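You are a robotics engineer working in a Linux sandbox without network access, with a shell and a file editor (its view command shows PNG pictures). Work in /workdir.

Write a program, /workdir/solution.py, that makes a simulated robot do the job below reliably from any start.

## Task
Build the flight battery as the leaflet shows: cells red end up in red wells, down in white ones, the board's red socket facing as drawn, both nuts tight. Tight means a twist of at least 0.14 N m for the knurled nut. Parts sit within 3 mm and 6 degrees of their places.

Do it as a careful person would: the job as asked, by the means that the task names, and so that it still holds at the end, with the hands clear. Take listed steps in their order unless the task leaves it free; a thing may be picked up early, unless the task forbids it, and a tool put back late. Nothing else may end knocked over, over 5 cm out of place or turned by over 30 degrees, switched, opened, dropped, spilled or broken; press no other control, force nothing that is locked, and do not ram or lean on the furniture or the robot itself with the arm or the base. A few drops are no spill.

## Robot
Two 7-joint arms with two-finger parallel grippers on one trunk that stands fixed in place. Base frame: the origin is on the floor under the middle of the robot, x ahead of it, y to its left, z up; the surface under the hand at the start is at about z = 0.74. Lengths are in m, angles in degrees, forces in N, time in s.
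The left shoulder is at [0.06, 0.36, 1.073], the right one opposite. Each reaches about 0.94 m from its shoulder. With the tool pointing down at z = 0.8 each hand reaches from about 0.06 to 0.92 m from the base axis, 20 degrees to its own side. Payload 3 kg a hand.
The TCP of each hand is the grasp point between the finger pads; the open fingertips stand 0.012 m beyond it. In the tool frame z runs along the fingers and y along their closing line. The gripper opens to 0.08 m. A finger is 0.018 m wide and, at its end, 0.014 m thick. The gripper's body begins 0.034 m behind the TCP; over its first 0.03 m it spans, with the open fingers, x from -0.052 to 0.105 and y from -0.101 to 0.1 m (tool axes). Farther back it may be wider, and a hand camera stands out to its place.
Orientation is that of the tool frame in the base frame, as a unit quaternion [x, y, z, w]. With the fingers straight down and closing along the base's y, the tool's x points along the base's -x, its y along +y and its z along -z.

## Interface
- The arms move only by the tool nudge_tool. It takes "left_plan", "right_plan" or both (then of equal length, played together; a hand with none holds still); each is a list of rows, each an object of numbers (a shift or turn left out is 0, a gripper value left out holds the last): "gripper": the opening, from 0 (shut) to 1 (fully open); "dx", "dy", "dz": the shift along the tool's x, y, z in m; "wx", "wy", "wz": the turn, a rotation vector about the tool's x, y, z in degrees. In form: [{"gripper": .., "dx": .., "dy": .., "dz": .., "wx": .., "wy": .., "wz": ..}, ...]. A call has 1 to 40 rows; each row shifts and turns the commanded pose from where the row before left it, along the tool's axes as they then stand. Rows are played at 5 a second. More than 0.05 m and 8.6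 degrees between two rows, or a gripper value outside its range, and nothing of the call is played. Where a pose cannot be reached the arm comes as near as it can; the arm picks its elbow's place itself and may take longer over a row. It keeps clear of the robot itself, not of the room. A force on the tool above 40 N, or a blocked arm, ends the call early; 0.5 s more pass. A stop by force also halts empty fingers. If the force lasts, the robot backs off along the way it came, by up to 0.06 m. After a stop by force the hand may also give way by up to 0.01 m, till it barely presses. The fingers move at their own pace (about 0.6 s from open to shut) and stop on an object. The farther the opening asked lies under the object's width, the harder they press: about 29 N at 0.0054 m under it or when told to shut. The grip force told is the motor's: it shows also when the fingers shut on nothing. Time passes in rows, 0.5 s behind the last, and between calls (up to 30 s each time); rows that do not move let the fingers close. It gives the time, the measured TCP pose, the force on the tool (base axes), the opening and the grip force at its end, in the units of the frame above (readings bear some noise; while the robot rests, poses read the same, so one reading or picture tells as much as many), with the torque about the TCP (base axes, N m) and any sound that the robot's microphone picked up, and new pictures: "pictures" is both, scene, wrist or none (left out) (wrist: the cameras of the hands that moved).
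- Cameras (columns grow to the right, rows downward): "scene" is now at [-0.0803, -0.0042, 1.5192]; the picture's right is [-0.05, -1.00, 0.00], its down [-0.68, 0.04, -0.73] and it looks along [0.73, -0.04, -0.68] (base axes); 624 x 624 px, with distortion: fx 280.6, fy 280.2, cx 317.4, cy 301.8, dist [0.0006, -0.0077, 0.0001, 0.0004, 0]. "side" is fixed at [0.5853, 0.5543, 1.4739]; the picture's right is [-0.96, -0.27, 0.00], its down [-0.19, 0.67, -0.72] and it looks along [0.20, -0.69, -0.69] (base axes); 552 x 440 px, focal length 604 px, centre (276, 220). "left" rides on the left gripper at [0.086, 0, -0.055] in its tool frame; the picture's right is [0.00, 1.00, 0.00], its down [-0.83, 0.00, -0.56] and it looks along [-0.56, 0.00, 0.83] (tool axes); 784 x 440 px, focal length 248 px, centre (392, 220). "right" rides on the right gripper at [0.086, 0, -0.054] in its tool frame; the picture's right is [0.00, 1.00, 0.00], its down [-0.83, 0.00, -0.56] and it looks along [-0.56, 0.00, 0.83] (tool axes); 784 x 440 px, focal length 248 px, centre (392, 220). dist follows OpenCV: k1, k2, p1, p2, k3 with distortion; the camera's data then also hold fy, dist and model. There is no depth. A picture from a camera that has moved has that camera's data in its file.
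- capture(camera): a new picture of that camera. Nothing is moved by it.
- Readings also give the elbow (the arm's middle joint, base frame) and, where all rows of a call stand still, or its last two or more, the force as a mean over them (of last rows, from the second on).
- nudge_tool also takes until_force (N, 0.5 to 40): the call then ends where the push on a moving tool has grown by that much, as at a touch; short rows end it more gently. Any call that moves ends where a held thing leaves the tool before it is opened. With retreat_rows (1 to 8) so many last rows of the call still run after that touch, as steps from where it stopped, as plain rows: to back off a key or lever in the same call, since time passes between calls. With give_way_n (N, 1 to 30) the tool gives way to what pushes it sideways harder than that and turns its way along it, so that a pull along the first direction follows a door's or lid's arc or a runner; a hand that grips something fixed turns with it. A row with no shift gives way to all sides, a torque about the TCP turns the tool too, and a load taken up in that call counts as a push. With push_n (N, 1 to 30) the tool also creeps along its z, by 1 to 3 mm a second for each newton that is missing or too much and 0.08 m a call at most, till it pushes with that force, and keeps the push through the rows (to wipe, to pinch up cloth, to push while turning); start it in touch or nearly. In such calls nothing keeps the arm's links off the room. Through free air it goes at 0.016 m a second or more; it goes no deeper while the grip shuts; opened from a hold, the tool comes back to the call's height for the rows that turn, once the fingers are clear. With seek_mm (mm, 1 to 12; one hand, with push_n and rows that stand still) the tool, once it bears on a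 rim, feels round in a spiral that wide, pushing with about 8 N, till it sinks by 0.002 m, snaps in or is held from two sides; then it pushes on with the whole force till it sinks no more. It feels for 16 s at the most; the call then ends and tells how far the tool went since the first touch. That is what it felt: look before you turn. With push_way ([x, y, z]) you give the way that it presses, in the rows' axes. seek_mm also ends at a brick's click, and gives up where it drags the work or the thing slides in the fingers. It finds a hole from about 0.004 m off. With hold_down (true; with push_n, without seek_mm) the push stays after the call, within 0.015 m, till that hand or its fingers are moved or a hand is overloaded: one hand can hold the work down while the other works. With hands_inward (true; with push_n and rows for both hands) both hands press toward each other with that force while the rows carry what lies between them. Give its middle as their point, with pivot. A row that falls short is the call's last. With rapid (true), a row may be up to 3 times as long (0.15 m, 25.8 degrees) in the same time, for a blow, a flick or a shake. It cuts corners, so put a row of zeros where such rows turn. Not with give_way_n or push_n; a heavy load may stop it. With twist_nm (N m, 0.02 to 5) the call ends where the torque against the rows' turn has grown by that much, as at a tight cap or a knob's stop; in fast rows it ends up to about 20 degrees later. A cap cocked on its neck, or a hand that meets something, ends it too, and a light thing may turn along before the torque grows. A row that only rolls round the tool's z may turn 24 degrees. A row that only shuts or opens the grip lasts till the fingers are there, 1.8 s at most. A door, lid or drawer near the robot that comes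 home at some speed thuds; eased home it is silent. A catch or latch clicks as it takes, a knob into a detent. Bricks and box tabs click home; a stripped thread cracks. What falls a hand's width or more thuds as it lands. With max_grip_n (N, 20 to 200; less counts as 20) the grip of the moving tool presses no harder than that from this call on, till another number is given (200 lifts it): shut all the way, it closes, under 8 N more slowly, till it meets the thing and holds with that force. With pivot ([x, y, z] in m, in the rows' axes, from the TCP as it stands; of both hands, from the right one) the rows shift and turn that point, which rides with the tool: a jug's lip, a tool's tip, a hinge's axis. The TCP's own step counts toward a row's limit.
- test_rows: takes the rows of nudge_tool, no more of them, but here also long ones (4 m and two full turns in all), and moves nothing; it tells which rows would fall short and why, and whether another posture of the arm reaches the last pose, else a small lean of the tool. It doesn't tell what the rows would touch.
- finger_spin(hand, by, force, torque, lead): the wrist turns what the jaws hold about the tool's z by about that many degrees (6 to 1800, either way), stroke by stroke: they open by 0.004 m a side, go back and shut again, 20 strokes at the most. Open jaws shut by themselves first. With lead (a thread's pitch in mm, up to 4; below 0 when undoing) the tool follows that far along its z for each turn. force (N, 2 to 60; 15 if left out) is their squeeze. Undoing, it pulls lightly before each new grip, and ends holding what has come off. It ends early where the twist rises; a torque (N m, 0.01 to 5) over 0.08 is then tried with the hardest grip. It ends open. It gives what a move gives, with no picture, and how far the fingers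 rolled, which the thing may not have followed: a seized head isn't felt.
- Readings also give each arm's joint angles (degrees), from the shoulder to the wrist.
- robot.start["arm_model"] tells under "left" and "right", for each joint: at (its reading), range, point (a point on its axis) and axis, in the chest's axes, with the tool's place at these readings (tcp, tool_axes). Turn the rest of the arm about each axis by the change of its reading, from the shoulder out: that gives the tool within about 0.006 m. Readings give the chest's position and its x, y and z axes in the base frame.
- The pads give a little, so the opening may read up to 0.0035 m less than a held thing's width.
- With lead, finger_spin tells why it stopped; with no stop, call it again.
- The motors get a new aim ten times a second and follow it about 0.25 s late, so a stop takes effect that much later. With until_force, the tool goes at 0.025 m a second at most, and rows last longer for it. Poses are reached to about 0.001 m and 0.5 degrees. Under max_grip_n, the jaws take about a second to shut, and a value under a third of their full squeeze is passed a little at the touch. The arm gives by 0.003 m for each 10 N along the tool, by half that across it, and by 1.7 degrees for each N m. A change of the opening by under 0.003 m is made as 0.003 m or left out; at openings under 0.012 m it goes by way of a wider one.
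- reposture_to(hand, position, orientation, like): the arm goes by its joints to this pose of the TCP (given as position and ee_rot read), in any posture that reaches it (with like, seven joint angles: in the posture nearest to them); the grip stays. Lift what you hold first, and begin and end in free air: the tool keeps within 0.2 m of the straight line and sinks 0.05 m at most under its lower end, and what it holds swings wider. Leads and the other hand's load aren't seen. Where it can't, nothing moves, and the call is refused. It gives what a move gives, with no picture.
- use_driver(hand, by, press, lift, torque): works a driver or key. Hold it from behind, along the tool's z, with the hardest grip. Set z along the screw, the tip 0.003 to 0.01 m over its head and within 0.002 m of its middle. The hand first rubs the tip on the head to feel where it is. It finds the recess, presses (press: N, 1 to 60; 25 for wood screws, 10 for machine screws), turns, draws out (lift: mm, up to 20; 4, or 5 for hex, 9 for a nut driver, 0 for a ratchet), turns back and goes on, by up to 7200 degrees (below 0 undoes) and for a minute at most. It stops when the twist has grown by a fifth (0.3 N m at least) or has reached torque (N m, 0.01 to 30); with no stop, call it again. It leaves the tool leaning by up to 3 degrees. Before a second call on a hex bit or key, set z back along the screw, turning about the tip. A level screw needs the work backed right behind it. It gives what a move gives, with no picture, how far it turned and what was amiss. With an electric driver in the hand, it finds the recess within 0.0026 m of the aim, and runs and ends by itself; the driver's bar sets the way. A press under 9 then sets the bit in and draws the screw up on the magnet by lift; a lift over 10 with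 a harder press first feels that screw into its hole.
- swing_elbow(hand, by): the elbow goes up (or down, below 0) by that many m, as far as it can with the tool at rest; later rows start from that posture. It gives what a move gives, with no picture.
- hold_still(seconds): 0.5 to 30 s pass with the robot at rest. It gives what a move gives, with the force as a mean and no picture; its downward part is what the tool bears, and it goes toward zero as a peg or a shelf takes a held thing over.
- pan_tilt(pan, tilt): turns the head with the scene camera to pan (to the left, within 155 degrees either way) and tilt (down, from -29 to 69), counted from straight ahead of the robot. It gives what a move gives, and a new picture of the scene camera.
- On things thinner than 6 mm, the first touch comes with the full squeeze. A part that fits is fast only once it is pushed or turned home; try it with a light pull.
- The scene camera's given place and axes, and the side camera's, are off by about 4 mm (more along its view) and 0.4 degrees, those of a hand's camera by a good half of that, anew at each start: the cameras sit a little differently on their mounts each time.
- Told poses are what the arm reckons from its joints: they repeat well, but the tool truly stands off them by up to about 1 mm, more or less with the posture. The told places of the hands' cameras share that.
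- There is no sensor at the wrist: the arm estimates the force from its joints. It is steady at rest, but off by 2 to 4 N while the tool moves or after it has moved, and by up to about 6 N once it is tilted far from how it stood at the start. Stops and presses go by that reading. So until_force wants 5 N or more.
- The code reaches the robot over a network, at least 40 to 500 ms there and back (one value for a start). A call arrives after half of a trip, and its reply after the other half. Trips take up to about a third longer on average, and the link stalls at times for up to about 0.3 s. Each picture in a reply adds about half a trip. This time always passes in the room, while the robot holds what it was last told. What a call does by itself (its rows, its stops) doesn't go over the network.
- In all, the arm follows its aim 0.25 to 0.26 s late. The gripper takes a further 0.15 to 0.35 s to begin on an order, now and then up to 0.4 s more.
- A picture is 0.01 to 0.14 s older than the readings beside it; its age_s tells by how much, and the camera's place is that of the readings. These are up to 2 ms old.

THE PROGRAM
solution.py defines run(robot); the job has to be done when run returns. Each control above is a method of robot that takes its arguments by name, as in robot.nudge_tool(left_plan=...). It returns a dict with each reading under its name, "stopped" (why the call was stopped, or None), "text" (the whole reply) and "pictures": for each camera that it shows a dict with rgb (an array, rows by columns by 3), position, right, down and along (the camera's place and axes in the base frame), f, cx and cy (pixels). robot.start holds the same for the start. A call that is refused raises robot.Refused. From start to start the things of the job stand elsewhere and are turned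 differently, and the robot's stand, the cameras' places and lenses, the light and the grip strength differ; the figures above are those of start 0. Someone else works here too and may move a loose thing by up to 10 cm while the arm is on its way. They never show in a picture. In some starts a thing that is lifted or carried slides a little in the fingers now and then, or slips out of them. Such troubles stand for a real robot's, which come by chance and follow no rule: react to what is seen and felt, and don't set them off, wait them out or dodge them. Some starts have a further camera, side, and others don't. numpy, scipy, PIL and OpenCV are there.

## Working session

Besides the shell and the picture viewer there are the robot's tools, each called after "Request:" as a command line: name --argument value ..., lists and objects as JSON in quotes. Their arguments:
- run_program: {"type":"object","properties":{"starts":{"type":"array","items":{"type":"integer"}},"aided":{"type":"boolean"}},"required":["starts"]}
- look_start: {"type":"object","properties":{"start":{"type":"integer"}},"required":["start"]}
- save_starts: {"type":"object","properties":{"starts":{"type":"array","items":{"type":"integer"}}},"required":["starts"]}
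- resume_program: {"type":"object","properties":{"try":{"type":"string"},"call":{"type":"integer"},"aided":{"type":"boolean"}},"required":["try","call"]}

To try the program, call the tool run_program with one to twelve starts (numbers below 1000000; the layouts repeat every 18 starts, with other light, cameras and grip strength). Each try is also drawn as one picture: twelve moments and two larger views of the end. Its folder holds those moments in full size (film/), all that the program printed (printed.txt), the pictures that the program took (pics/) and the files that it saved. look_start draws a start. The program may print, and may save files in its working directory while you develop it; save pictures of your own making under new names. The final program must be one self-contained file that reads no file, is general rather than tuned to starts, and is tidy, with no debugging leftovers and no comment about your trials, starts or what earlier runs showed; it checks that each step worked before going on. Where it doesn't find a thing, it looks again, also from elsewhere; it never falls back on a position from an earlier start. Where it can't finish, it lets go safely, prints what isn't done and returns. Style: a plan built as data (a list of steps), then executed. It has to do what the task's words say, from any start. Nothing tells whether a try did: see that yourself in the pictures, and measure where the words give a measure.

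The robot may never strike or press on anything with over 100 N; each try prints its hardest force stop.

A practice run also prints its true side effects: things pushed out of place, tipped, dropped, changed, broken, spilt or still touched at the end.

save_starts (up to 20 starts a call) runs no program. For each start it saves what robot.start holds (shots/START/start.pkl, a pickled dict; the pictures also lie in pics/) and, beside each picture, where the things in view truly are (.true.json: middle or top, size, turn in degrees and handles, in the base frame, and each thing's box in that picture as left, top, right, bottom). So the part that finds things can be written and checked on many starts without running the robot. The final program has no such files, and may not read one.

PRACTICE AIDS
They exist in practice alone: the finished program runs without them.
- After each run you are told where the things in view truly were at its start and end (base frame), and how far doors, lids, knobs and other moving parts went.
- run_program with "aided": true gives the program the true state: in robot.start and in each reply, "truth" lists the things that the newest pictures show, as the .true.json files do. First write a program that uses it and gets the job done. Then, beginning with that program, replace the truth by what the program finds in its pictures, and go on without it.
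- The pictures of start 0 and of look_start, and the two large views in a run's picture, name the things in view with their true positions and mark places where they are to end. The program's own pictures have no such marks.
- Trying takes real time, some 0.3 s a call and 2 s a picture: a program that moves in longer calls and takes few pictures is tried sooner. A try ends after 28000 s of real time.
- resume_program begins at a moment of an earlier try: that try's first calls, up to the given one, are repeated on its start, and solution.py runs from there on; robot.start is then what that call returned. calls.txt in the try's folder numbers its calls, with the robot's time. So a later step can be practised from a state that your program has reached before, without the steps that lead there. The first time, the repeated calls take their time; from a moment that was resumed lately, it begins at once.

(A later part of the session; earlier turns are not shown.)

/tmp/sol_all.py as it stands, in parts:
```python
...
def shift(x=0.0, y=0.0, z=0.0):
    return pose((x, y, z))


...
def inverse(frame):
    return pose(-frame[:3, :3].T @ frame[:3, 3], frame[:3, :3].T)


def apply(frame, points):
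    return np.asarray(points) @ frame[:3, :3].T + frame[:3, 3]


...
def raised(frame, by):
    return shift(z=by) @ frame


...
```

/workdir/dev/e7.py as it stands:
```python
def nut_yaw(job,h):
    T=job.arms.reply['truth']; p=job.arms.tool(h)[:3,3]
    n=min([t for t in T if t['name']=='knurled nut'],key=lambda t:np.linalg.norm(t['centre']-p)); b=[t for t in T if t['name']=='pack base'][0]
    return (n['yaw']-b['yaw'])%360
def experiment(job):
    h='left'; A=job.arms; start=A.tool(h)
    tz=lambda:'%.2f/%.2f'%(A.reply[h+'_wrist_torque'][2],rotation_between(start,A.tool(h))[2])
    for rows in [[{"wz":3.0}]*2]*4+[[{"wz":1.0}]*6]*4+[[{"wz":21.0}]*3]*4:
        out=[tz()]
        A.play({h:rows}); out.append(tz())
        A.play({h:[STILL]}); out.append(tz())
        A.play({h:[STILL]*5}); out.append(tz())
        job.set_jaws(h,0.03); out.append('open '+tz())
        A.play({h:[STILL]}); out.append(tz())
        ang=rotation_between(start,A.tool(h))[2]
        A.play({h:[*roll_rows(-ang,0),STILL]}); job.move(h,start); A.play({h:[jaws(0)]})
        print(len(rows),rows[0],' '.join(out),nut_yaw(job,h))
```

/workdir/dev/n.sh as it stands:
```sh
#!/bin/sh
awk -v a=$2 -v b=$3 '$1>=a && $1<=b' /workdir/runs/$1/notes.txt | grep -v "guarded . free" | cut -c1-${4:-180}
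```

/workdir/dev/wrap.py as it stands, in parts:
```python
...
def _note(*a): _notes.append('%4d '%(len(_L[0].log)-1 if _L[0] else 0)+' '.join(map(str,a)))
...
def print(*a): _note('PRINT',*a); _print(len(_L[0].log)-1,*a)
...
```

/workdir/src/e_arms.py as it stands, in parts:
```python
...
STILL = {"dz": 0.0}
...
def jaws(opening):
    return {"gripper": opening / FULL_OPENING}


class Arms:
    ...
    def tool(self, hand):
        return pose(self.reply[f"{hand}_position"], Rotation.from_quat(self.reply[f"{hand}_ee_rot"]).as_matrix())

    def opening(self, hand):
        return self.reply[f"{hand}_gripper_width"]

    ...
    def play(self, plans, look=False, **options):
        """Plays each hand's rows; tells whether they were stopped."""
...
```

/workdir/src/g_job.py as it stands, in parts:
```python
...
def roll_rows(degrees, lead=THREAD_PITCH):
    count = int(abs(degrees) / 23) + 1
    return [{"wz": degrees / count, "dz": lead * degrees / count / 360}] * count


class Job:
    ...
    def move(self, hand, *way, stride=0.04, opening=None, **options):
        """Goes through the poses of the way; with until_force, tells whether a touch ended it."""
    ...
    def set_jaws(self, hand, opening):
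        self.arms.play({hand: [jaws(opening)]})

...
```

```bash
cd /workdir/dev; cat > nutlib.py <<'EOF'
class Rig:
    def __init__(s,job,h):
        s.job=job; s.h=h; s.A=job.arms; s.start=s.A.tool(h); s.last=s.raw(); s.total=0.0
    def raw(s):
        T=s.A.reply['truth']; p=s.start[:3,3]
        n=min([t for t in T if t['name']=='knurled nut'],key=lambda t:np.linalg.norm(t['centre']-p)); b=[t for t in T if t['name']=='pack base'][0]
        return (b['yaw']-n['yaw'])%360
    def turned(s):
        r=s.raw(); s.total+=(r-s.last+180)%360-180; s.last=r; return s.total
    def goto(s,tool):
        s.job.move(s.h,tool); s.job.move(s.h,tool)
    def stroke(s,rows,start=None,**o):
        A,h=s.A,s.h; start=s.start if start is None else start
        s.goto(start); A.play({h:[jaws(0)]}); st=A.play({h:rows},**o); s.end=A.reply
        back=[{k:-v for k,v in r.items()} for r in rows[::-1]]
        if st: back=[]
        A.play({h:[jaws(0.032),STILL,*back,STILL]},**{k:v for k,v in o.items() if k=='pivot'})
        return s.turned()
    def loosen(s,to):
        while s.turned()>to+5:
            a=min(60,s.total-to); was=s.total; s.stroke(roll_rows(-a))
            if was-s.total<1: print('stuck',s.total); break
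EOF
cat nutlib.py > e7.py; cat >> e7.py <<'EOF'
def experiment(job):
    R=Rig(job,'left'); job.set_jaws('left',0.032); S=R.start
    fast=roll_rows(64)
    for name,rows,start,o in (('base',fast,S,{}),('slow',[{'wz':2.0}]*30,S,{}),('deep',fast,S@shift(z=0.002),{}),('high',fast,S@shift(z=-0.004),{}),
                              ('base',fast,S,{})):
        R.loosen(-90); a=R.total
        print(name,a,[R.stroke(rows,start,**o) for _ in range(5)])
EOF
python3 resume.py 037_start139 363 e7.py
```

```text
state of call 360 step 15
```

Request:
resume_program --try "037_start139" --call 363 --aided true

```text
start 139: the program ran to its end; ended at 1041 s after 161 calls; force stops 0; side effects: pack nut2 is still touched; picture: runs/041_start139/film.png
truly, at the start (base frame, m): 
truly, at the end (base frame, m): pack base middle [0.696, -0.087, 0.78], turned 130.0 degrees; flight cell middle [0.724, -0.095, 0.778], turned -100.0 degrees; flight cell middle [0.709, -0.076, 0.778], turned -18.0 degrees; flight cell middle [0.694, -0.058, 0.777], turned 14.0 degrees; flight cell middle [0.667, -0.08, 0.777], turned 133.0 degrees; flight cell middle [0.698, -0.117, 0.777], turned 130.0 degrees; flight cell middle [0.682, -0.099, 0.777], turned 180.0 degrees; cell spacer middle [0.696, -0.088, 0.806], turned -50.0 degrees; contact board middle [0.696, -0.088, 0.82], turned 130.0 degrees; knurled nut middle [0.665, -0.051, 0.82], turned -138.0 degrees; knurled nut middle [0.726, -0.124, 0.82], turned 87.0 degrees; cell holder middle [0.726, 0.205, 0.748], turned -80.0 degrees; flight battery leaflet middle [1.02, -0.017, 0.873], turned -91.0 degrees; receiver middle [0.72, -0.475, 0.767], turned -90.0 degrees; card holder middle [0.72, -0.475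, 0.747], turned -90.0 degrees
16 stuck -30.0
41 base -30.0 [-30.0, -30.0, -30.0, -30.0, -30.0]
46 stuck -30.0
71 slow -30.0 [-30.0, -30.0, -30.0, -30.0, -30.0]
76 stuck -30.0
101 deep -30.0 [-30.0, -30.0, -30.0, -30.0, -30.0]
106 stuck -30.0
131 high -30.0 [-30.0, -30.0, -30.0, -30.0, -30.0]
136 stuck -30.0
161 base -30.0 [-30.0, -30.0, -30.0, -30.0, -30.0]
```

```bash
cd /workdir/dev; cat > nutlib.py <<'EOF'
class Rig:
    def __init__(s,job,h):
        s.job=job; s.h=h; s.A=job.arms; s.start=s.A.tool(h); s.p=s.start[:3,3].copy(); s.last=s.raw(); s.total=0.0
        s.off=s.start[:3,3]-s.p
    def raw(s):
        T=s.A.reply['truth']
        n=min([t for t in T if t['name']=='knurled nut'],key=lambda t:np.linalg.norm(t['centre']-s.p)); b=[t for t in T if t['name']=='pack base'][0]
        s.p=np.array(n['centre']); s.byaw=b['yaw']
        return (b['yaw']-n['yaw'])%360
    def turned(s):
        r=s.raw(); s.total+=(r-s.last+180)%360-180; s.last=r; return s.total
    def home(s):
        s.turned(); T=s.start.copy(); T[:2,3]=s.p[:2]+s.off[:2]; return T
    def goto(s,tool):
        s.job.move(s.h,tool); s.job.move(s.h,tool)
    def stroke(s,rows,rel=np.eye(4),**o):
        A,h=s.A,s.h
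        s.goto(s.home()@rel); A.play({h:[jaws(0)]}); s.w=A.opening(h); st=A.play({h:rows},**o); s.end=A.reply
        back=[{k:-v for k,v in r.items()} for r in rows[::-1]]
        if st: back=[]; _note('stopped',A.reply['stopped'])
        A.play({h:[jaws(0.036),STILL,*back,STILL]},**{k:v for k,v in o.items() if k=='pivot'})
        return s.turned()
    def loosen(s,to):
        n=0
        while s.turned()>to+5 and n<8:
            s.stroke(roll_rows(-min(50,s.total-to))); n+=1
EOF
cat nutlib.py > e7.py; cat >> e7.py <<'EOF'
def experiment(job):
    R=Rig(job,'left'); job.set_jaws('left',0.036); I=np.eye(4)
    fast=roll_rows(64)
    for name,rows,start,o in (('base',fast,I,{}),('slow',[{'wz':2.0}]*30,I,{}),('deep',fast,shift(z=0.002),{}),('high',fast,shift(z=-0.004),{}),
                              ('base',fast,I,{})):
        R.loosen(-90); a=R.total
        print(name,a,[R.stroke(rows,start,**o) for _ in range(5)],R.byaw)
EOF
python3 resume.py 037_start139 363 e7.py
```

```text
state of call 360 step 15
```

Request:
resume_program --try "037_start139" --call 363 --aided true

```text
start 139: the program ran to its end; ended at 1106 s after 221 calls; force stops 0; side effects: pack nut2 is still touched; picture: runs/042_start139/film.png
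truly, at the start (base frame, m): 
truly, at the end (base frame, m): pack base middle [0.696, -0.093, 0.78], turned 130.0 degrees; flight cell middle [0.725, -0.1, 0.777], turned -100.0 degrees; flight cell middle [0.71, -0.082, 0.777], turned -18.0 degrees; flight cell middle [0.694, -0.064, 0.777], turned 14.0 degrees; flight cell middle [0.668, -0.086, 0.777], turned 133.0 degrees; flight cell middle [0.699, -0.123, 0.777], turned 130.0 degrees; flight cell middle [0.683, -0.105, 0.777], turned -180.0 degrees; cell spacer middle [0.697, -0.094, 0.805], turned -49.0 degrees; contact board middle [0.697, -0.094, 0.82], turned 131.0 degrees; knurled nut middle [0.665, -0.057, 0.82], turned -160.0 degrees; knurled nut middle [0.727, -0.13, 0.82], turned 84.0 degrees; cell holder middle [0.726, 0.205, 0.748], turned -80.0 degrees; flight battery leaflet middle [1.02, -0.017, 0.873], turned -91.0 degrees; receiver middle [0.72, -0.475, 0.767], turned -90.0 degrees; card holder middle [0.72, -0.475, 0.747], turned -90.0 degrees
46 base -91.0 [-28.0, -12.0, -2.0, -2.0, 1.0] 113.0
91 slow -90.0 [-44.0, -16.0, -10.0, -4.0, -2.0] 117.0
136 deep -90.0 [-43.0, -14.0, -10.0, -5.0, 1.0] 121.0
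181 high -90.0 [-52.0, -20.0, -13.0, -10.0, -9.0] 124.0
221 base -88.0 [-48.0, -13.0, -10.0, -8.0, -8.0] 130.0
```

```bash
cd /workdir/dev; cat nutlib.py > e7.py; cat >> e7.py <<'EOF'
def experiment(job):
    h='left'; R=Rig(job,h); A=job.arms; job.set_jaws(h,0.036)
    for up in (0.003,0.0,0.008):
        R.goto(raised(R.home(),up)); A.play({h:[jaws(0)]}); A.play({h:[STILL]*3})
        z=A.tool(h)[2,3]; F0=np.array(A.reply[h+'_contact_force']); out=[]; n=0
        for k in range(11):
            A.play({h:[{'dz':0.002}]+[STILL]*2}); n+=1
            went=z-A.tool(h)[2,3]; F=np.array(A.reply[h+'_contact_force'])-F0
            out.append('%d:%.1f(%.0f|%.0f)'%(2*n,went*1000,F[2],np.hypot(*F[:2])))
            if went>up+0.002 or A.reply['stopped'] or F[2]>30: break
        print('up',up,'w',A.opening(h),' '.join(out))
        A.play({h:[{'dz':-(0.002*n-went)}]}); job.set_jaws(h,0.036)
EOF
python3 resume.py 037_start139 363 e7.py
```

```text
state of call 360 step 15
```

Request:
resume_program --try "037_start139" --call 363 --aided true

```text
start 139: the program ran to its end; ended at 846 s after 51 calls; force stops 0; side effects: pack nut2 is still touched; picture: runs/043_start139/film.png
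truly, at the start (base frame, m): 
truly, at the end (base frame, m): pack base middle [0.716, -0.083, 0.78], turned 104.0 degrees; flight cell middle [0.738, -0.102, 0.777], turned -126.0 degrees; flight cell middle [0.733, -0.079, 0.777], turned -44.0 degrees; flight cell middle [0.727, -0.055, 0.777], turned -13.0 degrees; flight cell middle [0.693, -0.064, 0.777], turned 107.0 degrees; flight cell middle [0.705, -0.11, 0.777], turned 103.0 degrees; flight cell middle [0.699, -0.087, 0.777], turned 153.0 degrees; cell spacer middle [0.716, -0.083, 0.805], turned -76.0 degrees; contact board middle [0.716, -0.083, 0.82], turned 104.0 degrees; knurled nut middle [0.704, -0.036, 0.82], turned 165.0 degrees; knurled nut middle [0.727, -0.129, 0.82], turned 58.0 degrees; cell holder middle [0.726, 0.205, 0.748], turned -80.0 degrees; flight battery leaflet middle [1.02, -0.017, 0.873], turned -91.0 degrees; receiver middle [0.72, -0.475, 0.767], turned -90.0 degrees; card holder middle [0.72, -0.475, 0.747], turned -90.0 degrees
16 up 0.003 w 0.0192 2:0.0(4|2) 4:0.0(7|4) 6:0.0(11|6) 8:0.4(12|7) 10:2.2(13|3) 12:3.6(14|2) 14:4.6(16|3) 16:4.7(19|6) 18:4.7(21|7) 20:4.8(27|11) 22:4.8(30|13)
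32 up 0.0 w 0.0192 2:0.0(5|5) 4:0.0(8|6) 6:0.1(11|7) 8:1.0(12|3) 10:1.1(16|5) 12:1.2(19|7) 14:1.2(22|9) 16:1.3(26|11) 18:1.4(29|14) 20:1.4(32|13)
49 up 0.008 w 0.0188 2:0.0(3|2) 4:0.0(8|4) 6:0.0(10|6) 8:1.0(12|8) 10:1.7(12|5) 12:3.2(14|5) 14:4.0(15|7) 16:4.2(17|8) 18:4.2(22|11) 20:4.3(25|10) 22:4.3(29|13)
```

```bash
cd /workdir/dev; cat nutlib.py > e7.py; cat >> e7.py <<'EOF'
def experiment(job):
    h='left'; R=Rig(job,h); A=job.arms; job.set_jaws(h,0.036)
    R.loosen(-110); print('from',R.total)
    for s in range(4):
        R.goto(R.home()); A.play({h:[jaws(0)]}); out=[]; T0=A.tool(h)
        for k in range(16):
            A.play({h:[{'wz':4.0}]})
            out.append('%.0f/%.1f/%.2f/%.1f'%(R.turned(),A.opening(h)*1000,A.reply[h+'_wrist_torque'][2],apply(inverse(A.tool(h)),R.p)[0]*1000))
        print(' '.join(out))
        A.play({h:[jaws(0.036),STILL,*roll_rows(-64,0),STILL]})
EOF
python3 resume.py 037_start139 363 e7.py
```

```text
state of call 360 step 15
```

Request:
resume_program --try "037_start139" --call 363 --aided true

```text
start 139: the program ran to its end; ended at 905 s after 121 calls; force stops 0; side effects: pack nut2 is still touched; picture: runs/044_start139/film.png
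truly, at the start (base frame, m): 
truly, at the end (base frame, m): pack base middle [0.708, -0.086, 0.78], turned 114.0 degrees; flight cell middle [0.734, -0.101, 0.777], turned -116.0 degrees; flight cell middle [0.724, -0.079, 0.777], turned -34.0 degrees; flight cell middle [0.714, -0.057, 0.777], turned -2.0 degrees; flight cell middle [0.682, -0.072, 0.777], turned 117.0 degrees; flight cell middle [0.702, -0.115, 0.777], turned 114.0 degrees; flight cell middle [0.692, -0.094, 0.777], turned 164.0 degrees; cell spacer middle [0.708, -0.087, 0.805], turned -65.0 degrees; contact board middle [0.708, -0.087, 0.82], turned 115.0 degrees; knurled nut middle [0.688, -0.043, 0.82], turned -168.0 degrees; knurled nut middle [0.728, -0.13, 0.82], turned 66.0 degrees; cell holder middle [0.726, 0.205, 0.748], turned -80.0 degrees; flight battery leaflet middle [1.02, -0.017, 0.873], turned -91.0 degrees; receiver middle [0.72, -0.475, 0.767], turned -90.0 degrees; card holder middle [0.72, -0.475, 0.747], turned -90.0 degrees
41 from -100.0
60 -97/19.2/0.09/-1.2 -93/19.2/0.11/-1.2 -89/19.2/0.01/-1.1 -85/19.2/0.21/-1.1 -81/19.2/0.18/-1.0 -77/19.2/0.03/-1.0 -75/19.2/0.08/-0.6 -72/19.2/0.09/-0.5 -72/19.2/0.11/-0.3 -72/19.2/0.07/-0.2 -72/19.2/0.05/-0.5 -72/18.8/-0.02/-0.7 -72/18.6/0.18/-0.2 -68/18.6/0.29/-0.2 -65/18.6/0.15/-0.3 -61/18.6/0.12/-0.4
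80 -58/19.2/0.07/-1.3 -54/19.2/0.25/-1.1 -52/19.2/0.18/-1.5 -52/19.2/0.25/-1.2 -52/19.2/0.22/-1.6 -51/19.2/0.18/-1.2 -51/19.2/-0.01/-1.6 -51/18.8/-0.15/-2.1 -51/18.6/0.21/-1.3 -49/18.6/0.17/-1.3 -45/18.6/0.21/-1.5 -41/18.6/0.24/-1.5 -38/18.6/0.34/-1.5 -34/18.6/0.19/-1.6 -30/18.6/0.16/-1.6 -27/18.6/0.25/-1.6
100 -27/19.2/0.14/-1.7 -26/19.2/0.14/-1.2 -26/19.2/0.07/-1.5 -26/19.2/0.08/-1.4 -27/18.8/0.03/-1.2 -27/18.6/0.08/-1.3 -25/18.6/0.13/-1.3 -22/18.6/0.08/-1.1 -21/18.8/0.15/-1.3 -21/19.2/0.15/-0.9 -21/19.2/0.18/-1.4 -21/19.2/0.07/-0.8 -21/19.2/0.09/-0.8 -21/19.2/0.05/-0.8 -21/18.8/-0.01/-0.6 -21/18.6/-0.08/-0.6
120 -20/19.2/0.20/-0.8 -19/19.2/0.18/-1.2 -19/19.2/0.12/-0.7 -19/19.2/0.05/-1.2 -19/19.2/0.02/-0.6 -19/19.0/-0.07/-1.0 -20/18.6/0.03/-1.1 -19/18.6/0.13/-1.1 -17/18.6/0.18/-0.2 -17/18.8/0.13/-0.7 -16/19.2/0.13/-0.3 -16/19.2/0.11/-1.6 -16/19.2/0.07/-1.1 -16/19.2/0.13/-1.4 -16/19.2/0.01/-0.7 -16/18.8/-0.06/-0.6
```

```bash
cd /workdir/dev; grep -H . ../runs/037*/printed.txt | grep -v "is built" | cut -c9-200; ./n.sh 037_start132 108 145 220; echo; ./n.sh 037_start135 118 160 220
```

```text
037_start123/printed.txt:98 spacer: the fingers met something on their way to the spacer
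037_start131/printed.txt:90 cell red end down in the well at (24, 17.5): the right hand can't put the cell in as it holds it
037_start132/printed.txt:131 screw nut 1 on: the base has moved
037_start135/printed.txt:144 screw nut 1 on: the base is not where it was
037_start136/printed.txt:119 screw nut 1 on: the fingers missed the nut
037_start137/printed.txt:33 cell red end up in the well at (24, -17.5): the cell slipped out of the left hand
037_start139/printed.txt:44 cell red end up in the well at (0, 17.5): the cell slipped out of the left hand
037_start140/printed.txt:80 cell red end down in the well at (24, 17.5): the cell slipped out of the left hand
037_start140/printed.txt:141 board: the board slipped out of the right hand
037_start140/printed.txt:207 screw nut 2 on: the fingers missed the nut
 108   measure r board q0.80 n166/6 [-0.  -0.1 15.4] moved [-0.1  0.  -0.1] [ 0.5 -0.1 -0.1] z 832.7 ERR [-0.6  0.6] foot -0.3 yaw 91.0 tilt 0
 108   locate base q0.72 n274/1  [720.  -29.6 740. ] y90.9 t[0. 0.] moved [-0.8  0.5  0.2] ERR [-1.   0.4] foot 0.0 yaw 91.0 tilt 0
 110   measure r board q0.74 n154/6 [-0.1 -0.  15.4] moved [-0.1  0.   0. ] [-0.2 -0.   0.1] z 826.6 ERR [0.2 0.7] foot 0.6 yaw 91.0 tilt 1
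 110   locate base q0.69 n241/1  [720.4 -29.8 740.2] y91.0 t[0. 0.] moved [ 0.4 -0.2  0.2] ERR [-0.6  0.2] foot 0.2 yaw 91.0 tilt 0
 113   locate base q0.74 n366/1  [720.3 -29.8 740. ] y90.8 t[ 0. -0.] moved [-0.1 -0.  -0.2] ERR [-0.7  0.2] foot -0.0 yaw 91.0 tilt 0
 113   seated board True q0.90 n172/2 [ 0.1 -0.  -0. ]
 113 STEP screw nut 1 on t 275.0 real 211
 115   locate nut q1.00 n32/1  [ 734.4 -194.5  740. ] y0.0 t[0. 0.] moved [ 0.2 -0.4 -0. ] ERR [-0.6  0.5] foot -0.0 yaw -68.0 tilt 0
 115  grasp right nut 6 x 0.0 w 19.7 tips 3.5 yaw 60 pitch 0
 118  took w 18.4 N 43.4
 119   measure r nut q0.86 n24/1 [-1.1  0.1 16.2] moved [-0.5  0.  -0.2] [-0.  0.  0.] z 834.3 ERR [0.1 0.8] foot 0.3 yaw -37.0 tilt 0
 119   locate base q0.68 n201/1  [720.4 -30.1 740. ] y91.1 t[0. 0.] moved [ 0.1 -0.3  0.1] ERR [-0.6 -0.1] foot 0.0 yaw 91.0 tilt 0
 121   measure r nut q0.89 n25/1 [-1.1  0.1 16.2] moved [ 0.  0. -0.] [ 0.1 -0.  -0. ] z 825.9 ERR [0.3 0.8] foot -0.1 yaw -37.0 tilt 0
 121   locate base q0.65 n186/1  [720.5 -30.1 740.1] y91.1 t[-0. -0.] moved [ 0.1 -0.   0.1] ERR [-0.5 -0.1] foot 0.1 yaw 91.0 tilt 0
 122    guarded r stop off [0.1 0.3 3.3] F [4.3, -0.3, 2.0]
 124   locate base q0.70 n270/1  [720.5 -30.5 740.1] y91.3 t[-0.  0.] moved [-0.  -0.3  0. ] ERR [-0.5 -0.5] foot 0.1 yaw 91.0 tilt 0
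 124   seated nut True q0.97 n31/4 [ 0.   0.7 -0.2]
 126   locate base q0.68 n313/1  [721.  -29.6 740.4] y91.3 t[-0. -0.] moved [0.5 0.8 0.3] ERR [0.  0.4] foot 0.4 yaw 91.0 tilt 0
 131   locate base q0.88 n68/17  [737.4 -31.8 740.3] y71.1 t[-0. -0.] moved [16.4 -2.2 -0.1] ERR [0.4 0.2] foot 0.3 yaw 71.0 tilt 0
 131 PRINT screw nut 1 on: the base has moved
 139  survey missing [] ba0(737 -33 740 0.73) nu6(558 -104 740 1.00)
 141   locate base q0.72 n294/1  [736.1 -32.  740.1] y70.9 t[ 0. -0.] moved [-1.3  1.3  0.1] ERR [-0.9 -0. ] foot 0.1 yaw 71.0 tilt 0
 141   seated nut True q1.00 n31/4 [0.2 0.1 0.1]
 143   locate base q0.71 n306/1  [737.1 -32.2 740.4] y71.1 t[-0. -0.] moved [ 1.  -0.2  0.3] ERR [ 0.1 -0.2] foot 0.4 yaw 71.0 tilt 0

 118  took w 18.9 N 40.8
 119   measure r nut q1.00 n28/1 [ 1.2 -0.1 16.8] moved [-0.2 -0.1 -0. ] [-0.1  0.1 -0. ] z 832.5 ERR [-0.1  0.3] foot -0.5 yaw 118.0 tilt 0
 119   locate base q0.70 n220/1  [630.1   0.5 740.1] y-89.9 t[-0.  0.] moved [0.  0.4 0.2] ERR [-0.9  0.5] foot 0.1 yaw -90.0 tilt 0
 121   measure r nut q1.00 n28/1 [ 1.2 -0.1 16.8] moved [-0. -0.  0.] [-0.1  0.   0. ] z 826.6 ERR [-0.4  0.4] foot -0.4 yaw 118.0 tilt 0
 121   locate base q0.71 n215/1  [629.8   0.4 739.8] y-89.8 t[-0.  0.] moved [-0.3 -0.1 -0.2] ERR [-1.2  0.4] foot -0.2 yaw -90.0 tilt 0
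 124   locate base q1.00 n10/17  [630.9   1.  739.8] y-89.5 t[0. 0.] moved [1.1 0.5 0. ] ERR [-0.1  1. ] foot -0.2 yaw -90.0 tilt 0
 124   seated nut True q0.97 n31/20 [-0.2  0.  -0. ]
 127   locate base q0.65 n257/1  [630.9   0.5 740.5] y-89.3 t[0. 0.] moved [ 0.  -0.5  0.6] ERR [-0.1  0.5] foot 0.5 yaw -90.0 tilt 0
 132   locate base q1.00 n60/17  [630.1   1.1 740.2] y-89.6 t[0. 0.] moved [-0.8  0.6 -0.3] ERR [-0.9  0.1] foot 0.2 yaw -90.0 tilt 0
 135   locate base q1.00 n61/17  [630.    1.5 740.3] y-89.2 t[0. 0.] moved [-0.   0.4  0.1] ERR [0.  0.5] foot 0.3 yaw -89.0 tilt 0
 138   locate base q1.00 n60/17  [630.    2.3 740.3] y-89.6 t[0. 0.] moved [-0.1  0.7  0. ] ERR [-0.   0.3] foot 0.3 yaw -89.0 tilt 0
 141   locate base q1.00 n61/17  [629.9   3.8 740.3] y-88.9 t[0. 0.] moved [-0.1  1.5 -0. ] ERR [-0.1  0.8] foot 0.3 yaw -89.0 tilt 0
 144   locate base q0.65 n11/17  [629.9   3.8 740.3] y-88.9 t[0. 0.] moved [0. 0. 0.] ERR [10.9 -1.2] foot 0.3 yaw -104.0 tilt 0
 144 PRINT screw nut 1 on: the base is not where it was
 153  survey missing [] ba0(619 6 740 0.76) nu6(727 -87 740 1.00)
 155   locate base q0.74 n346/1  [618.1   6.  740.2] y-103.4 t[0. 0.] moved [-0.4  0.3  0.2] ERR [-0.9  1. ] foot 0.2 yaw -104.0 tilt 0
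 155   seated nut True q1.00 n31/4 [-0.5 -0.2 -1.6]
 157   locate base q0.69 n240/1  [618.4   5.6 740.2] y-103.6 t[ 0. -0.] moved [ 0.3 -0.4 -0.1] ERR [-0.6  0.6] foot 0.2 yaw -104.0 tilt 0
```

```bash
cd /workdir/dev; ./n.sh 037_start136 105 128 220; echo; ./n.sh 037_start140 185 222 220
```

```text
 106  took w 23.5 N 27.0
 107   measure r board q0.82 n169/1 [-0.1 -0.1 16.6] moved [-0.2  0.  -0.4] [ 0.2 -0.2  0.2] z 832.4 ERR [ 0.5 -0.3] foot -0.6 yaw -121.0 tilt 0
 107   locate base q0.86 n77/17  [674.9  43.7 740.1] y-120.4 t[-0. -0.] moved [1.1 0.5 0.7] ERR [ 0.9 -0.3] foot 0.1 yaw -120.0 tilt 0
 109   measure r board q0.78 n162/6 [ 0.1 -0.1 16.6] moved [ 0.2 -0.  -0.1] [-0.  -0.1  0.1] z 826.2 ERR [ 0.3 -0.3] foot 0.2 yaw -120.0 tilt 1
 109   locate base q0.69 n239/1  [674.9  43.5 740.2] y-120.4 t[-0.  0.] moved [-0.  -0.2  0.1] ERR [ 0.9 -0.5] foot 0.2 yaw -120.0 tilt 0
 112   locate base q0.72 n359/1  [675.   43.8 740.1] y-120.5 t[0. 0.] moved [ 0.1  0.3 -0.1] ERR [ 1.  -0.2] foot 0.1 yaw -120.0 tilt 0
 112   seated board True q0.93 n185/2 [-0.2  0.3 -0.1]
 112 STEP screw nut 1 on t 278.2 real 215
 115   locate nut q1.00 n31/1  [651.1 167.4 740. ] y0.0 t[0. 0.] moved [ 0.1  1.  -0. ] ERR [0.1 1.4] foot -0.0 yaw -7.0 tilt 0
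 115  grasp left nut 6 x 0.0 w 19.7 tips 3.5 yaw 300 pitch 0
 119 PRINT screw nut 1 on: the fingers missed the nut
 127  survey missing [] ba0(675 44 740 0.75) nu6(610 234 740 1.00) nu6(630 -31 740 1.00)

 187   locate base q0.99 n66/17  [628.6 -14.2 739.8] y-88.0 t[0. 0.] moved [-1.  -0.1 -0.2] ERR [-0.4 -0.2] foot -0.2 yaw -88.0 tilt 0
 190   locate base q0.93 n64/17  [628.4 -13.4 740.3] y-87.4 t[0. 0.] moved [-0.2  0.9  0.4] ERR [-0.6 -0.4] foot 0.3 yaw -88.0 tilt 0
 193   locate base q0.93 n64/17  [628.3 -13.7 740.5] y-86.9 t[0. 0.] moved [-0.1 -0.3  0.2] ERR [ 0.3 -0.7] foot 0.5 yaw -87.0 tilt 0
 196   locate base q0.97 n67/17  [627.6 -13.8 740. ] y-87.1 t[0. 0.] moved [-0.7 -0.1 -0.5] ERR [-0.4 -0.8] foot -0.0 yaw -87.0 tilt 0
 199   locate base q0.94 n65/17  [626.3 -14.5 739.8] y-86.6 t[0. 0.] moved [-1.4 -0.6 -0.1] ERR [-0.7 -0.5] foot -0.2 yaw -87.0 tilt 0
 200 STEP screw nut 2 on t 476.3 real 337
 203   locate nut q1.00 n31/1  [ 727.2 -195.6  740. ] y0.0 t[-0.  0.] moved [-0.9 -0.8 -0. ] ERR [ 0.2 -0.6] foot -0.0 yaw -104.0 tilt 0
 203  grasp right nut 6 x 0.0 w 19.7 tips 3.5 yaw 60 pitch 0
 207 PRINT screw nut 2 on: the fingers missed the nut
 215  survey missing [] ba0(629 -13 740 0.72) nu6(720 -129 740 1.00)
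 217   locate base q0.71 n318/1  [627.2 -14.4 740. ] y-86.9 t[-0. -0.] moved [-1.6 -1.1  0.1] ERR [ 0.2 -0.4] foot 0.0 yaw -87.0 tilt 0
 217   seated nut False q0.00 n0/4 [0. 0. 0.]
 219   locate nut q1.00 n32/1  [ 717.9 -129.3  740. ] y-0.0 t[-0.  0.] moved [-2.2  0.2 -0. ] ERR [-0.1  0.7] foot -0.0 yaw -104.0 tilt 0
 219  grasp right nut 6 x 0.0 w 19.7 tips 3.5 yaw 90 pitch 0
 222  took w 18.6 N 25.8
```

```bash
cd /workdir; cat src/a_geometry.py src/b_models.py
```

```text
"""Builds the flight battery: six cells, the spacer, the board and two nuts.

The parts are found with the hand cameras by fitting simple solid models to
the pictures. Poses are 4 x 4 matrices in the base frame, lengths are in
metres and angles in degrees; the sizes of models are given in millimetres.
"""
import contextlib
import copy
import functools
import itertools
from dataclasses import dataclass, field, replace

import cv2
import numpy as np
from scipy import ndimage
from scipy.spatial.transform import Rotation

MM = 0.001
HANDS = ("left", "right")
TABLE = 0.74


# ---------------------------------------------------------------- geometry

def pose(position=(0, 0, 0), rotation=np.eye(3)):
    matrix = np.eye(4)
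    matrix[:3, :3], matrix[:3, 3] = rotation, position
    return matrix


def shift(x=0.0, y=0.0, z=0.0):
    return pose((x, y, z))


def rotated(vector):
    """The turn by a rotation vector in degrees."""
    return pose(rotation=cv2.Rodrigues(np.radians(vector))[0])


def turn(axis, degrees):
    return rotated(np.eye(3)["xyz".index(axis)] * degrees)


def inverse(frame):
    return pose(-frame[:3, :3].T @ frame[:3, 3], frame[:3, :3].T)


def apply(frame, points):
    return np.asarray(points) @ frame[:3, :3].T + frame[:3, 3]


def unit(vectors):
    return vectors / np.maximum(np.linalg.norm(vectors, axis=-1, keepdims=True), 1e-12)


def wrap(degrees):
    return (degrees + 180) % 360 - 180


def heading(vector):
    return np.degrees(np.arctan2(vector[1], vector[0]))


def distance(a, b):
    return np.linalg.norm(a[:3, 3] - b[:3, 3])


def rotation_between(a, b):
    """Rotation vector in degrees, in the axes of a, that turns a into b."""
    return Rotation.from_matrix(a[:3, :3].T @ b[:3, :3]).as_rotvec(degrees=True)


def angle_between(a, b):
    return np.linalg.norm(rotation_between(a, b))


def flat(x, y, z, yaw=0.0):
    return shift(x, y, z) @ turn("z", yaw)


def raised(frame, by):
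    return shift(z=by) @ frame


def lifted(frame, level):
    return raised(frame, max(level - frame[2, 3], 0))


def downward(position, yaw=0.0, pitch=0.0):
    """Tool pose with the fingers down; a positive pitch leans them toward the camera."""
    return flat(*position, yaw) @ turn("y", 180 + pitch)


# ------------------------------------------------------------------ models

@dataclass(frozen=True)
class Solid:
    """An upright prism whose outline is a rounded rectangle, in millimetres.

    colour names what its edges are found by. Of a "body" the silhouette is
    used, of a "plate" or a "ring" the top edge, and of a "lit" top the edge
    against its shaded flank; a "hole" is a gap in that colour.
    """
    x: float
    y: float
    length: float
    width: float
    corner: float
    low: float
    high: float
    colour: str = ""
    kind: str = "body"

    @property
    def filled(self):
        return self.kind != "hole"

    def outside(self, points):
        """Signed distance of points from the outline, seen from above."""
        inner = np.array([self.length, self.width]) / 2 - self.corner
        q = np.abs(points[..., :2] - (self.x, self.y)) - inner
        return np.linalg.norm(np.maximum(q, 0), axis=-1) + np.minimum(q.max(-1), 0) - self.corner

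    def gap(self, points):
        """Signed distance of points from the solid."""
        beside = self.outside(points)
        beyond = np.maximum(self.low - points[..., 2], points[..., 2] - self.high)
        return np.hypot(beside.clip(0), beyond.clip(0)) + np.maximum(beside, beyond).clip(max=0)

    def outline(self, spacing=2.5):
        """Points around the outline and their outward normals."""
        a, b = self.length / 2 - self.corner, self.width / 2 - self.corner
        points, normals = [], []
        for quarter, (along, across) in enumerate([(b, a), (a, b)] * 2):
            out = turn("z", 90 * quarter)[:2, :2]
            count = round(2 * along / spacing)
            for t in (np.arange(count) + 0.5) / max(count, 1):
                points.append(out @ (across + self.corner, (2 * t - 1) * along))
                normals.append(out[:, 0])
            count = max(round(self.corner * np.pi / 2 / spacing), 5) if self.corner else 0
            for t in (np.arange(count) + 0.5) / max(count, 1):
                normal = out @ (np.cos(t * np.pi / 2), np.sin(t * np.pi / 2))
                points.append(out @ (across, along) + self.corner * normal)
                normals.append(normal)
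        return np.array(points) + (self.x, self.y), np.array(normals)

    def edges(self, eye):
        """Edge points as seen from the eye, their tangents, and the way out of the colour."""
        points, normals = cached_outline(self)
        facing = ((eye[:2] - points) * normals).sum(1) > 0
        outward = np.c_[normals, np.zeros(len(normals))] * (-1 if self.kind == "hole" else 1)
        tangents = np.cross((0, 0, 1), outward)
        top = np.c_[points, np.full(len(points), self.high)]
        if self.kind == "lit":
            return top[facing], tangents[facing], outward[facing]
        if self.kind != "body":
            return top, tangents, outward
        foot = np.c_[points, np.full(len(points), self.low)]
        upper, lower = facing != (eye[2] > self.high), facing != (eye[2] < self.low)
        parts = [(top[upper], tangents[upper], outward[upper] + (0, 0, 1)),
                 (foot[lower], tangents[lower], outward[lower] - (0, 0, 1))]
        if self.length == self.width == 2 * self.corner:
            toward = eye[:2] - (self.x, self.y)
            spread = np.arccos(min(self.corner / np.linalg.norm(toward), 1))
            heights = np.arange(self.low + 1.5, self.high - 1, 2.0)
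            for angle in np.radians(heading(toward)) + np.array([-spread, spread]):
                out = np.tile((np.cos(angle), np.sin(angle), 0), (len(heights), 1))
                line = out * self.corner + (self.x, self.y, 0) + np.outer(heights, (0, 0, 1))
                parts.append((line, np.tile((0, 0, 1.0), (len(heights), 1)), out))
        return tuple(np.vstack(column) for column in zip(*parts))

    def hides(self, points, eye, margin):
        """Which points lie behind or inside this solid as seen from the eye."""
        middle = np.array([self.x, self.y, (self.low + self.high) / 2])
        half = np.array([self.length, self.width, self.high - self.low]) / 2 + margin
        ray = eye - points
        ray[np.abs(ray) < 1e-9] = 1e-9
        a, b = (middle - half - points) / ray, (middle + half - points) / ray
        enter, leave = np.minimum(a, b).max(1).clip(0), np.maximum(a, b).min(1)
        halfway = points + ray * ((enter + leave) / 2)[:, None]
        return (enter < np.minimum(leave, 1)) & (self.outside(halfway) < margin)

    def placed(self, frame):
        """The solid in another frame, in which it still stands upright and square."""
        x, y, z = np.round(apply(frame, (self.x * MM, self.y * MM, 0)) / MM, 1)
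        low, high = sorted(z + np.sign(frame[2, 2]) * np.array([self.low, self.high]))
        return replace(self, x=x, y=y, low=low, high=high)

    def corners(self, margin=0.0):
        return np.array([(self.x + a * (self.length / 2 + margin), self.y + b * (self.width / 2 + margin), z)
                         for a in (-1, 1) for b in (-1, 1) for z in (self.low - margin, self.high + margin)])


cached_outline = functools.lru_cache(maxsize=None)(Solid.outline)


def disc(x, y, diameter, low, high, colour="", kind="body"):
    return Solid(x, y, diameter, diameter, diameter / 2, low, high, colour, kind)


STUDS, STUD_TOP = (-48.0, 48.0), 80.0
WELLS = {(x, y): "red" if (x == 0) == (y > 0) else "white" for y in (-17.5, 17.5) for x in (-24.0, 0.0, 24.0)}
WELL_TOP, WELL_FLOOR = 22.6, 4.7
PLATE = 4.2             # the thickness of the base's plate and of the cell holder's
CELL_END, CELL_WIDTH = 32.5, 18.0
SPACER_SEAT, BOARD_SEAT = 60.0, 71.2
NUT_SEAT, THREAD_START, NUT_HEIGHT, NUT_WIDTH = 73.2, 77.5, 13.0, 19.7

BASE = (Solid(0, 0, 117.4, 73.4, 0, 0, PLATE, "green", "plate"), Solid(0, 0, 72, 58, 11, PLATE, 21),
        *(disc(x, y, 23.5, 21, WELL_TOP, colour, "ring") for (x, y), colour in WELLS.items()),
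        *(disc(x, 0, 4, PLATE, STUD_TOP) for x in STUDS))
CELL = (disc(0, 0, 18, -32, 20.4, "blue"), disc(0, 0, 18.2, 20.4, 31.5, "red"),
        disc(0, 0, 7.4, 32.1, 32.1, "red", "hole"), disc(0, 0, 14.5, -32.2, -32.2, "blue", "hole"))
SPACER = (Solid(0, 0, 71.8, 58, 9.5, 9.8, 11.4, "amber"), Solid(0, 0, 114, 20, 8.3, 9.8, 11.4, "amber"),
          *(disc(x, y, 24, 0.6, 9.8, "amber") for x, y in WELLS),
          *(disc(x, 0, 16, 0.3, 9.8, "amber") for x in STUDS),
          *(disc(x, y, 12.3, 11.4, 11.4, "amber", "hole") for x, y in WELLS),
          *(disc(x, 0, 5.3, 11.4, 11.4, "amber", "hole") for x in STUDS))
BOARD = (Solid(0, 0, 72, 57.6, 9.5, 0, 2, "green"), Solid(0, 0, 113.6, 19, 8, 0, 2, "green"),
         Solid(0, 0, 24.6, 16, 0, 2, 16.5, "amber"), Solid(0, -25.6, 19.8, 5.4, 0, 2, 8.1, "red"),
         *(disc(x, y, 6.8, 2.3, 2.3, "green", "hole") for x, y in WELLS),
         *(disc(x, 0, 5.3, 2, 2, "green", "hole") for x in STUDS))
NUT = (disc(0, 0, NUT_WIDTH, 0, NUT_HEIGHT, "white", "lit"), disc(0, 0, 4.5, 0, NUT_HEIGHT, "white", "hole"))
VEILED = (BASE[0], Solid(0, 0, 72, 58, 9, PLATE, 75), Solid(0, 0, 116, 20, 9, 60, 90))    # a pack, however full
SLEEVE = (disc(0, 0, 24, 0, 12),)     # one of the cell holder's, above its plate


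@functools.lru_cache(maxsize=None)
def surface(solids):
    """Points on the faces and flanks of a model, in metres."""
    points = []
    for solid in solids:
        if solid.filled:
            rim, middle = solid.outline(4.0)[0], np.array([solid.x, solid.y])
            face = np.vstack([rim, (rim[::3] + middle) / 2, middle])
            points += [np.c_[face, np.full(len(face), z)] for z in (solid.low, solid.high)]
            points += [np.c_[rim, np.full(len(rim), z)][::3] for z in np.arange(solid.low + 9, solid.high - 4, 9)]
    return np.vstack(points) * MM


def lowest(solids, frame):
    return min(apply(frame, solid.corners() * MM)[:, 2].min() for solid in solids)


@dataclass(frozen=True)
class Grip:
    """One way to take a resting part; the measures are in millimetres."""
    tips: float         # the height of the fingertips above the part's foot
    yaws: tuple
    opening: float
    width: float
    x: float = 0.0
    y: float = 0.0
    cost: float = 0.0
    makeshift: bool = False     # whether it only serves to take the part elsewhere
    pitches: tuple = (0, -8, -16, -24, -32, -40, 8, 16)


@dataclass(frozen=True, eq=False)
class Rest:
    """One way in which a part can rest on the table."""
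    name: str
    solids: tuple       # the part's model
    top: tuple          # what it looks like from above
    period: int         # the turn after which it looks the same; 0 if it is round
    grips: tuple
    lie: np.ndarray = field(default_factory=pose)   # the model's frame over its foot


ALL_ROUND = tuple(range(0, 360, 15))
BY_THE_TOP = (Grip(46, ALL_ROUND, 28, CELL_WIDTH),)
BY_AN_END = tuple(Grip(tips, (yaw,), opening, CELL_WIDTH, x, 0, cost) for yaw, x in ((0, -21), (180, 21))
                  for tips, opening, cost in ((3, 36, 0), (5.5, 27, 4)))
ANYHOW = (*(Grip(5, (0, 180), 26, CELL_WIDTH, x, 0, 0, True) for x in (-30, -14, -7, 0, 7, 14, 30)),
          *(Grip(tips, (90, 270), 75, 2 * CELL_END, 0, 0, tips, True) for tips in (4, 8)))
LYING = Rest("cell", CELL, (Solid(-6, 0, 53, 18, 0, 0, 10, "blue"), Solid(26.5, 0, 12, 18, 0, 0, 10, "red")), 360,
             BY_AN_END + ANYHOW, shift(z=CELL_WIDTH / 2 * MM) @ turn("y", 90))
RESTS = (
    Rest("base", BASE, BASE, 360, tuple(Grip(48, ALL_ROUND, 28, 4, x) for x in STUDS)),
    Rest("cell", CELL, (disc(0, 0, 18, 0, 65, "red"), disc(0, 0, 7, 0, 65, "red", "hole")), 0,
         BY_THE_TOP, shift(z=CELL_END * MM)),
    Rest("cell", CELL, (disc(0, 0, 18, 0, 65, "blue"), disc(0, 0, 13, 0, 65, "blue", "hole")), 0,
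         BY_THE_TOP, shift(z=CELL_END * MM) @ turn("x", 180)),
    LYING,
    Rest("spacer", SPACER, SPACER[:2], 180,
         (Grip(2.5, (0, 180), 72, 58), Grip(2, (90,), 80, 72, 0, -24.5, 6), Grip(2, (270,), 80, 72, 0, 24.5, 6))),
    Rest("board", BOARD, BOARD[:4], 360, (Grip(5, (90, 270), 38, 24), Grip(10, (0, 180), 30, 16, cost=3))),
    Rest("nut", NUT, (), 0, (Grip(3.5, ALL_ROUND, 34, NUT_WIDTH),)),
)
ON_RIM = Rest("nut", NUT, (Solid(1.5, 0, 10, 15, 0, 0, 17, "white"), Solid(-5, 0, 3.2, 5, 0, 0, 17, "white")), 360,
              tuple(Grip(4, (yaw,), opening, NUT_WIDTH, 4, 0, cost, True, (pitch,))
                    for yaw, pitch in ((180, -24), (0, 45)) for opening, cost in ((38, 0), (27, 4))),
              shift(-NUT_HEIGHT / 2 * MM, 0, NUT_WIDTH / 2 * MM) @ turn("y", 90))
KIT = {"base": 1, "cell": 6, "spacer": 1, "board": 1, "nut": 2}


def finger_solids(opening):
    """The fingers in the tool's frame."""
    half = opening / MM / 2
    return tuple(Solid(0, side * (half + thick / 2), 18, thick, 0, low, high)
                 for side in (-1, 1) for thick, low, high in ((14, -9, 12), (20, -21, -9), (27, -34, -21)))


HAND_BODY = (Solid(0, 0, 54, 202, 10, -100, -34), Solid(-40, 0, 24, 32, 0, -87, -42),
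             Solid(91, 0, 34, 30, 0, -100, -49), Solid(50, 0, 50, 40, 0, -100, -60), disc(0, 0, 110, -290, -100))
```

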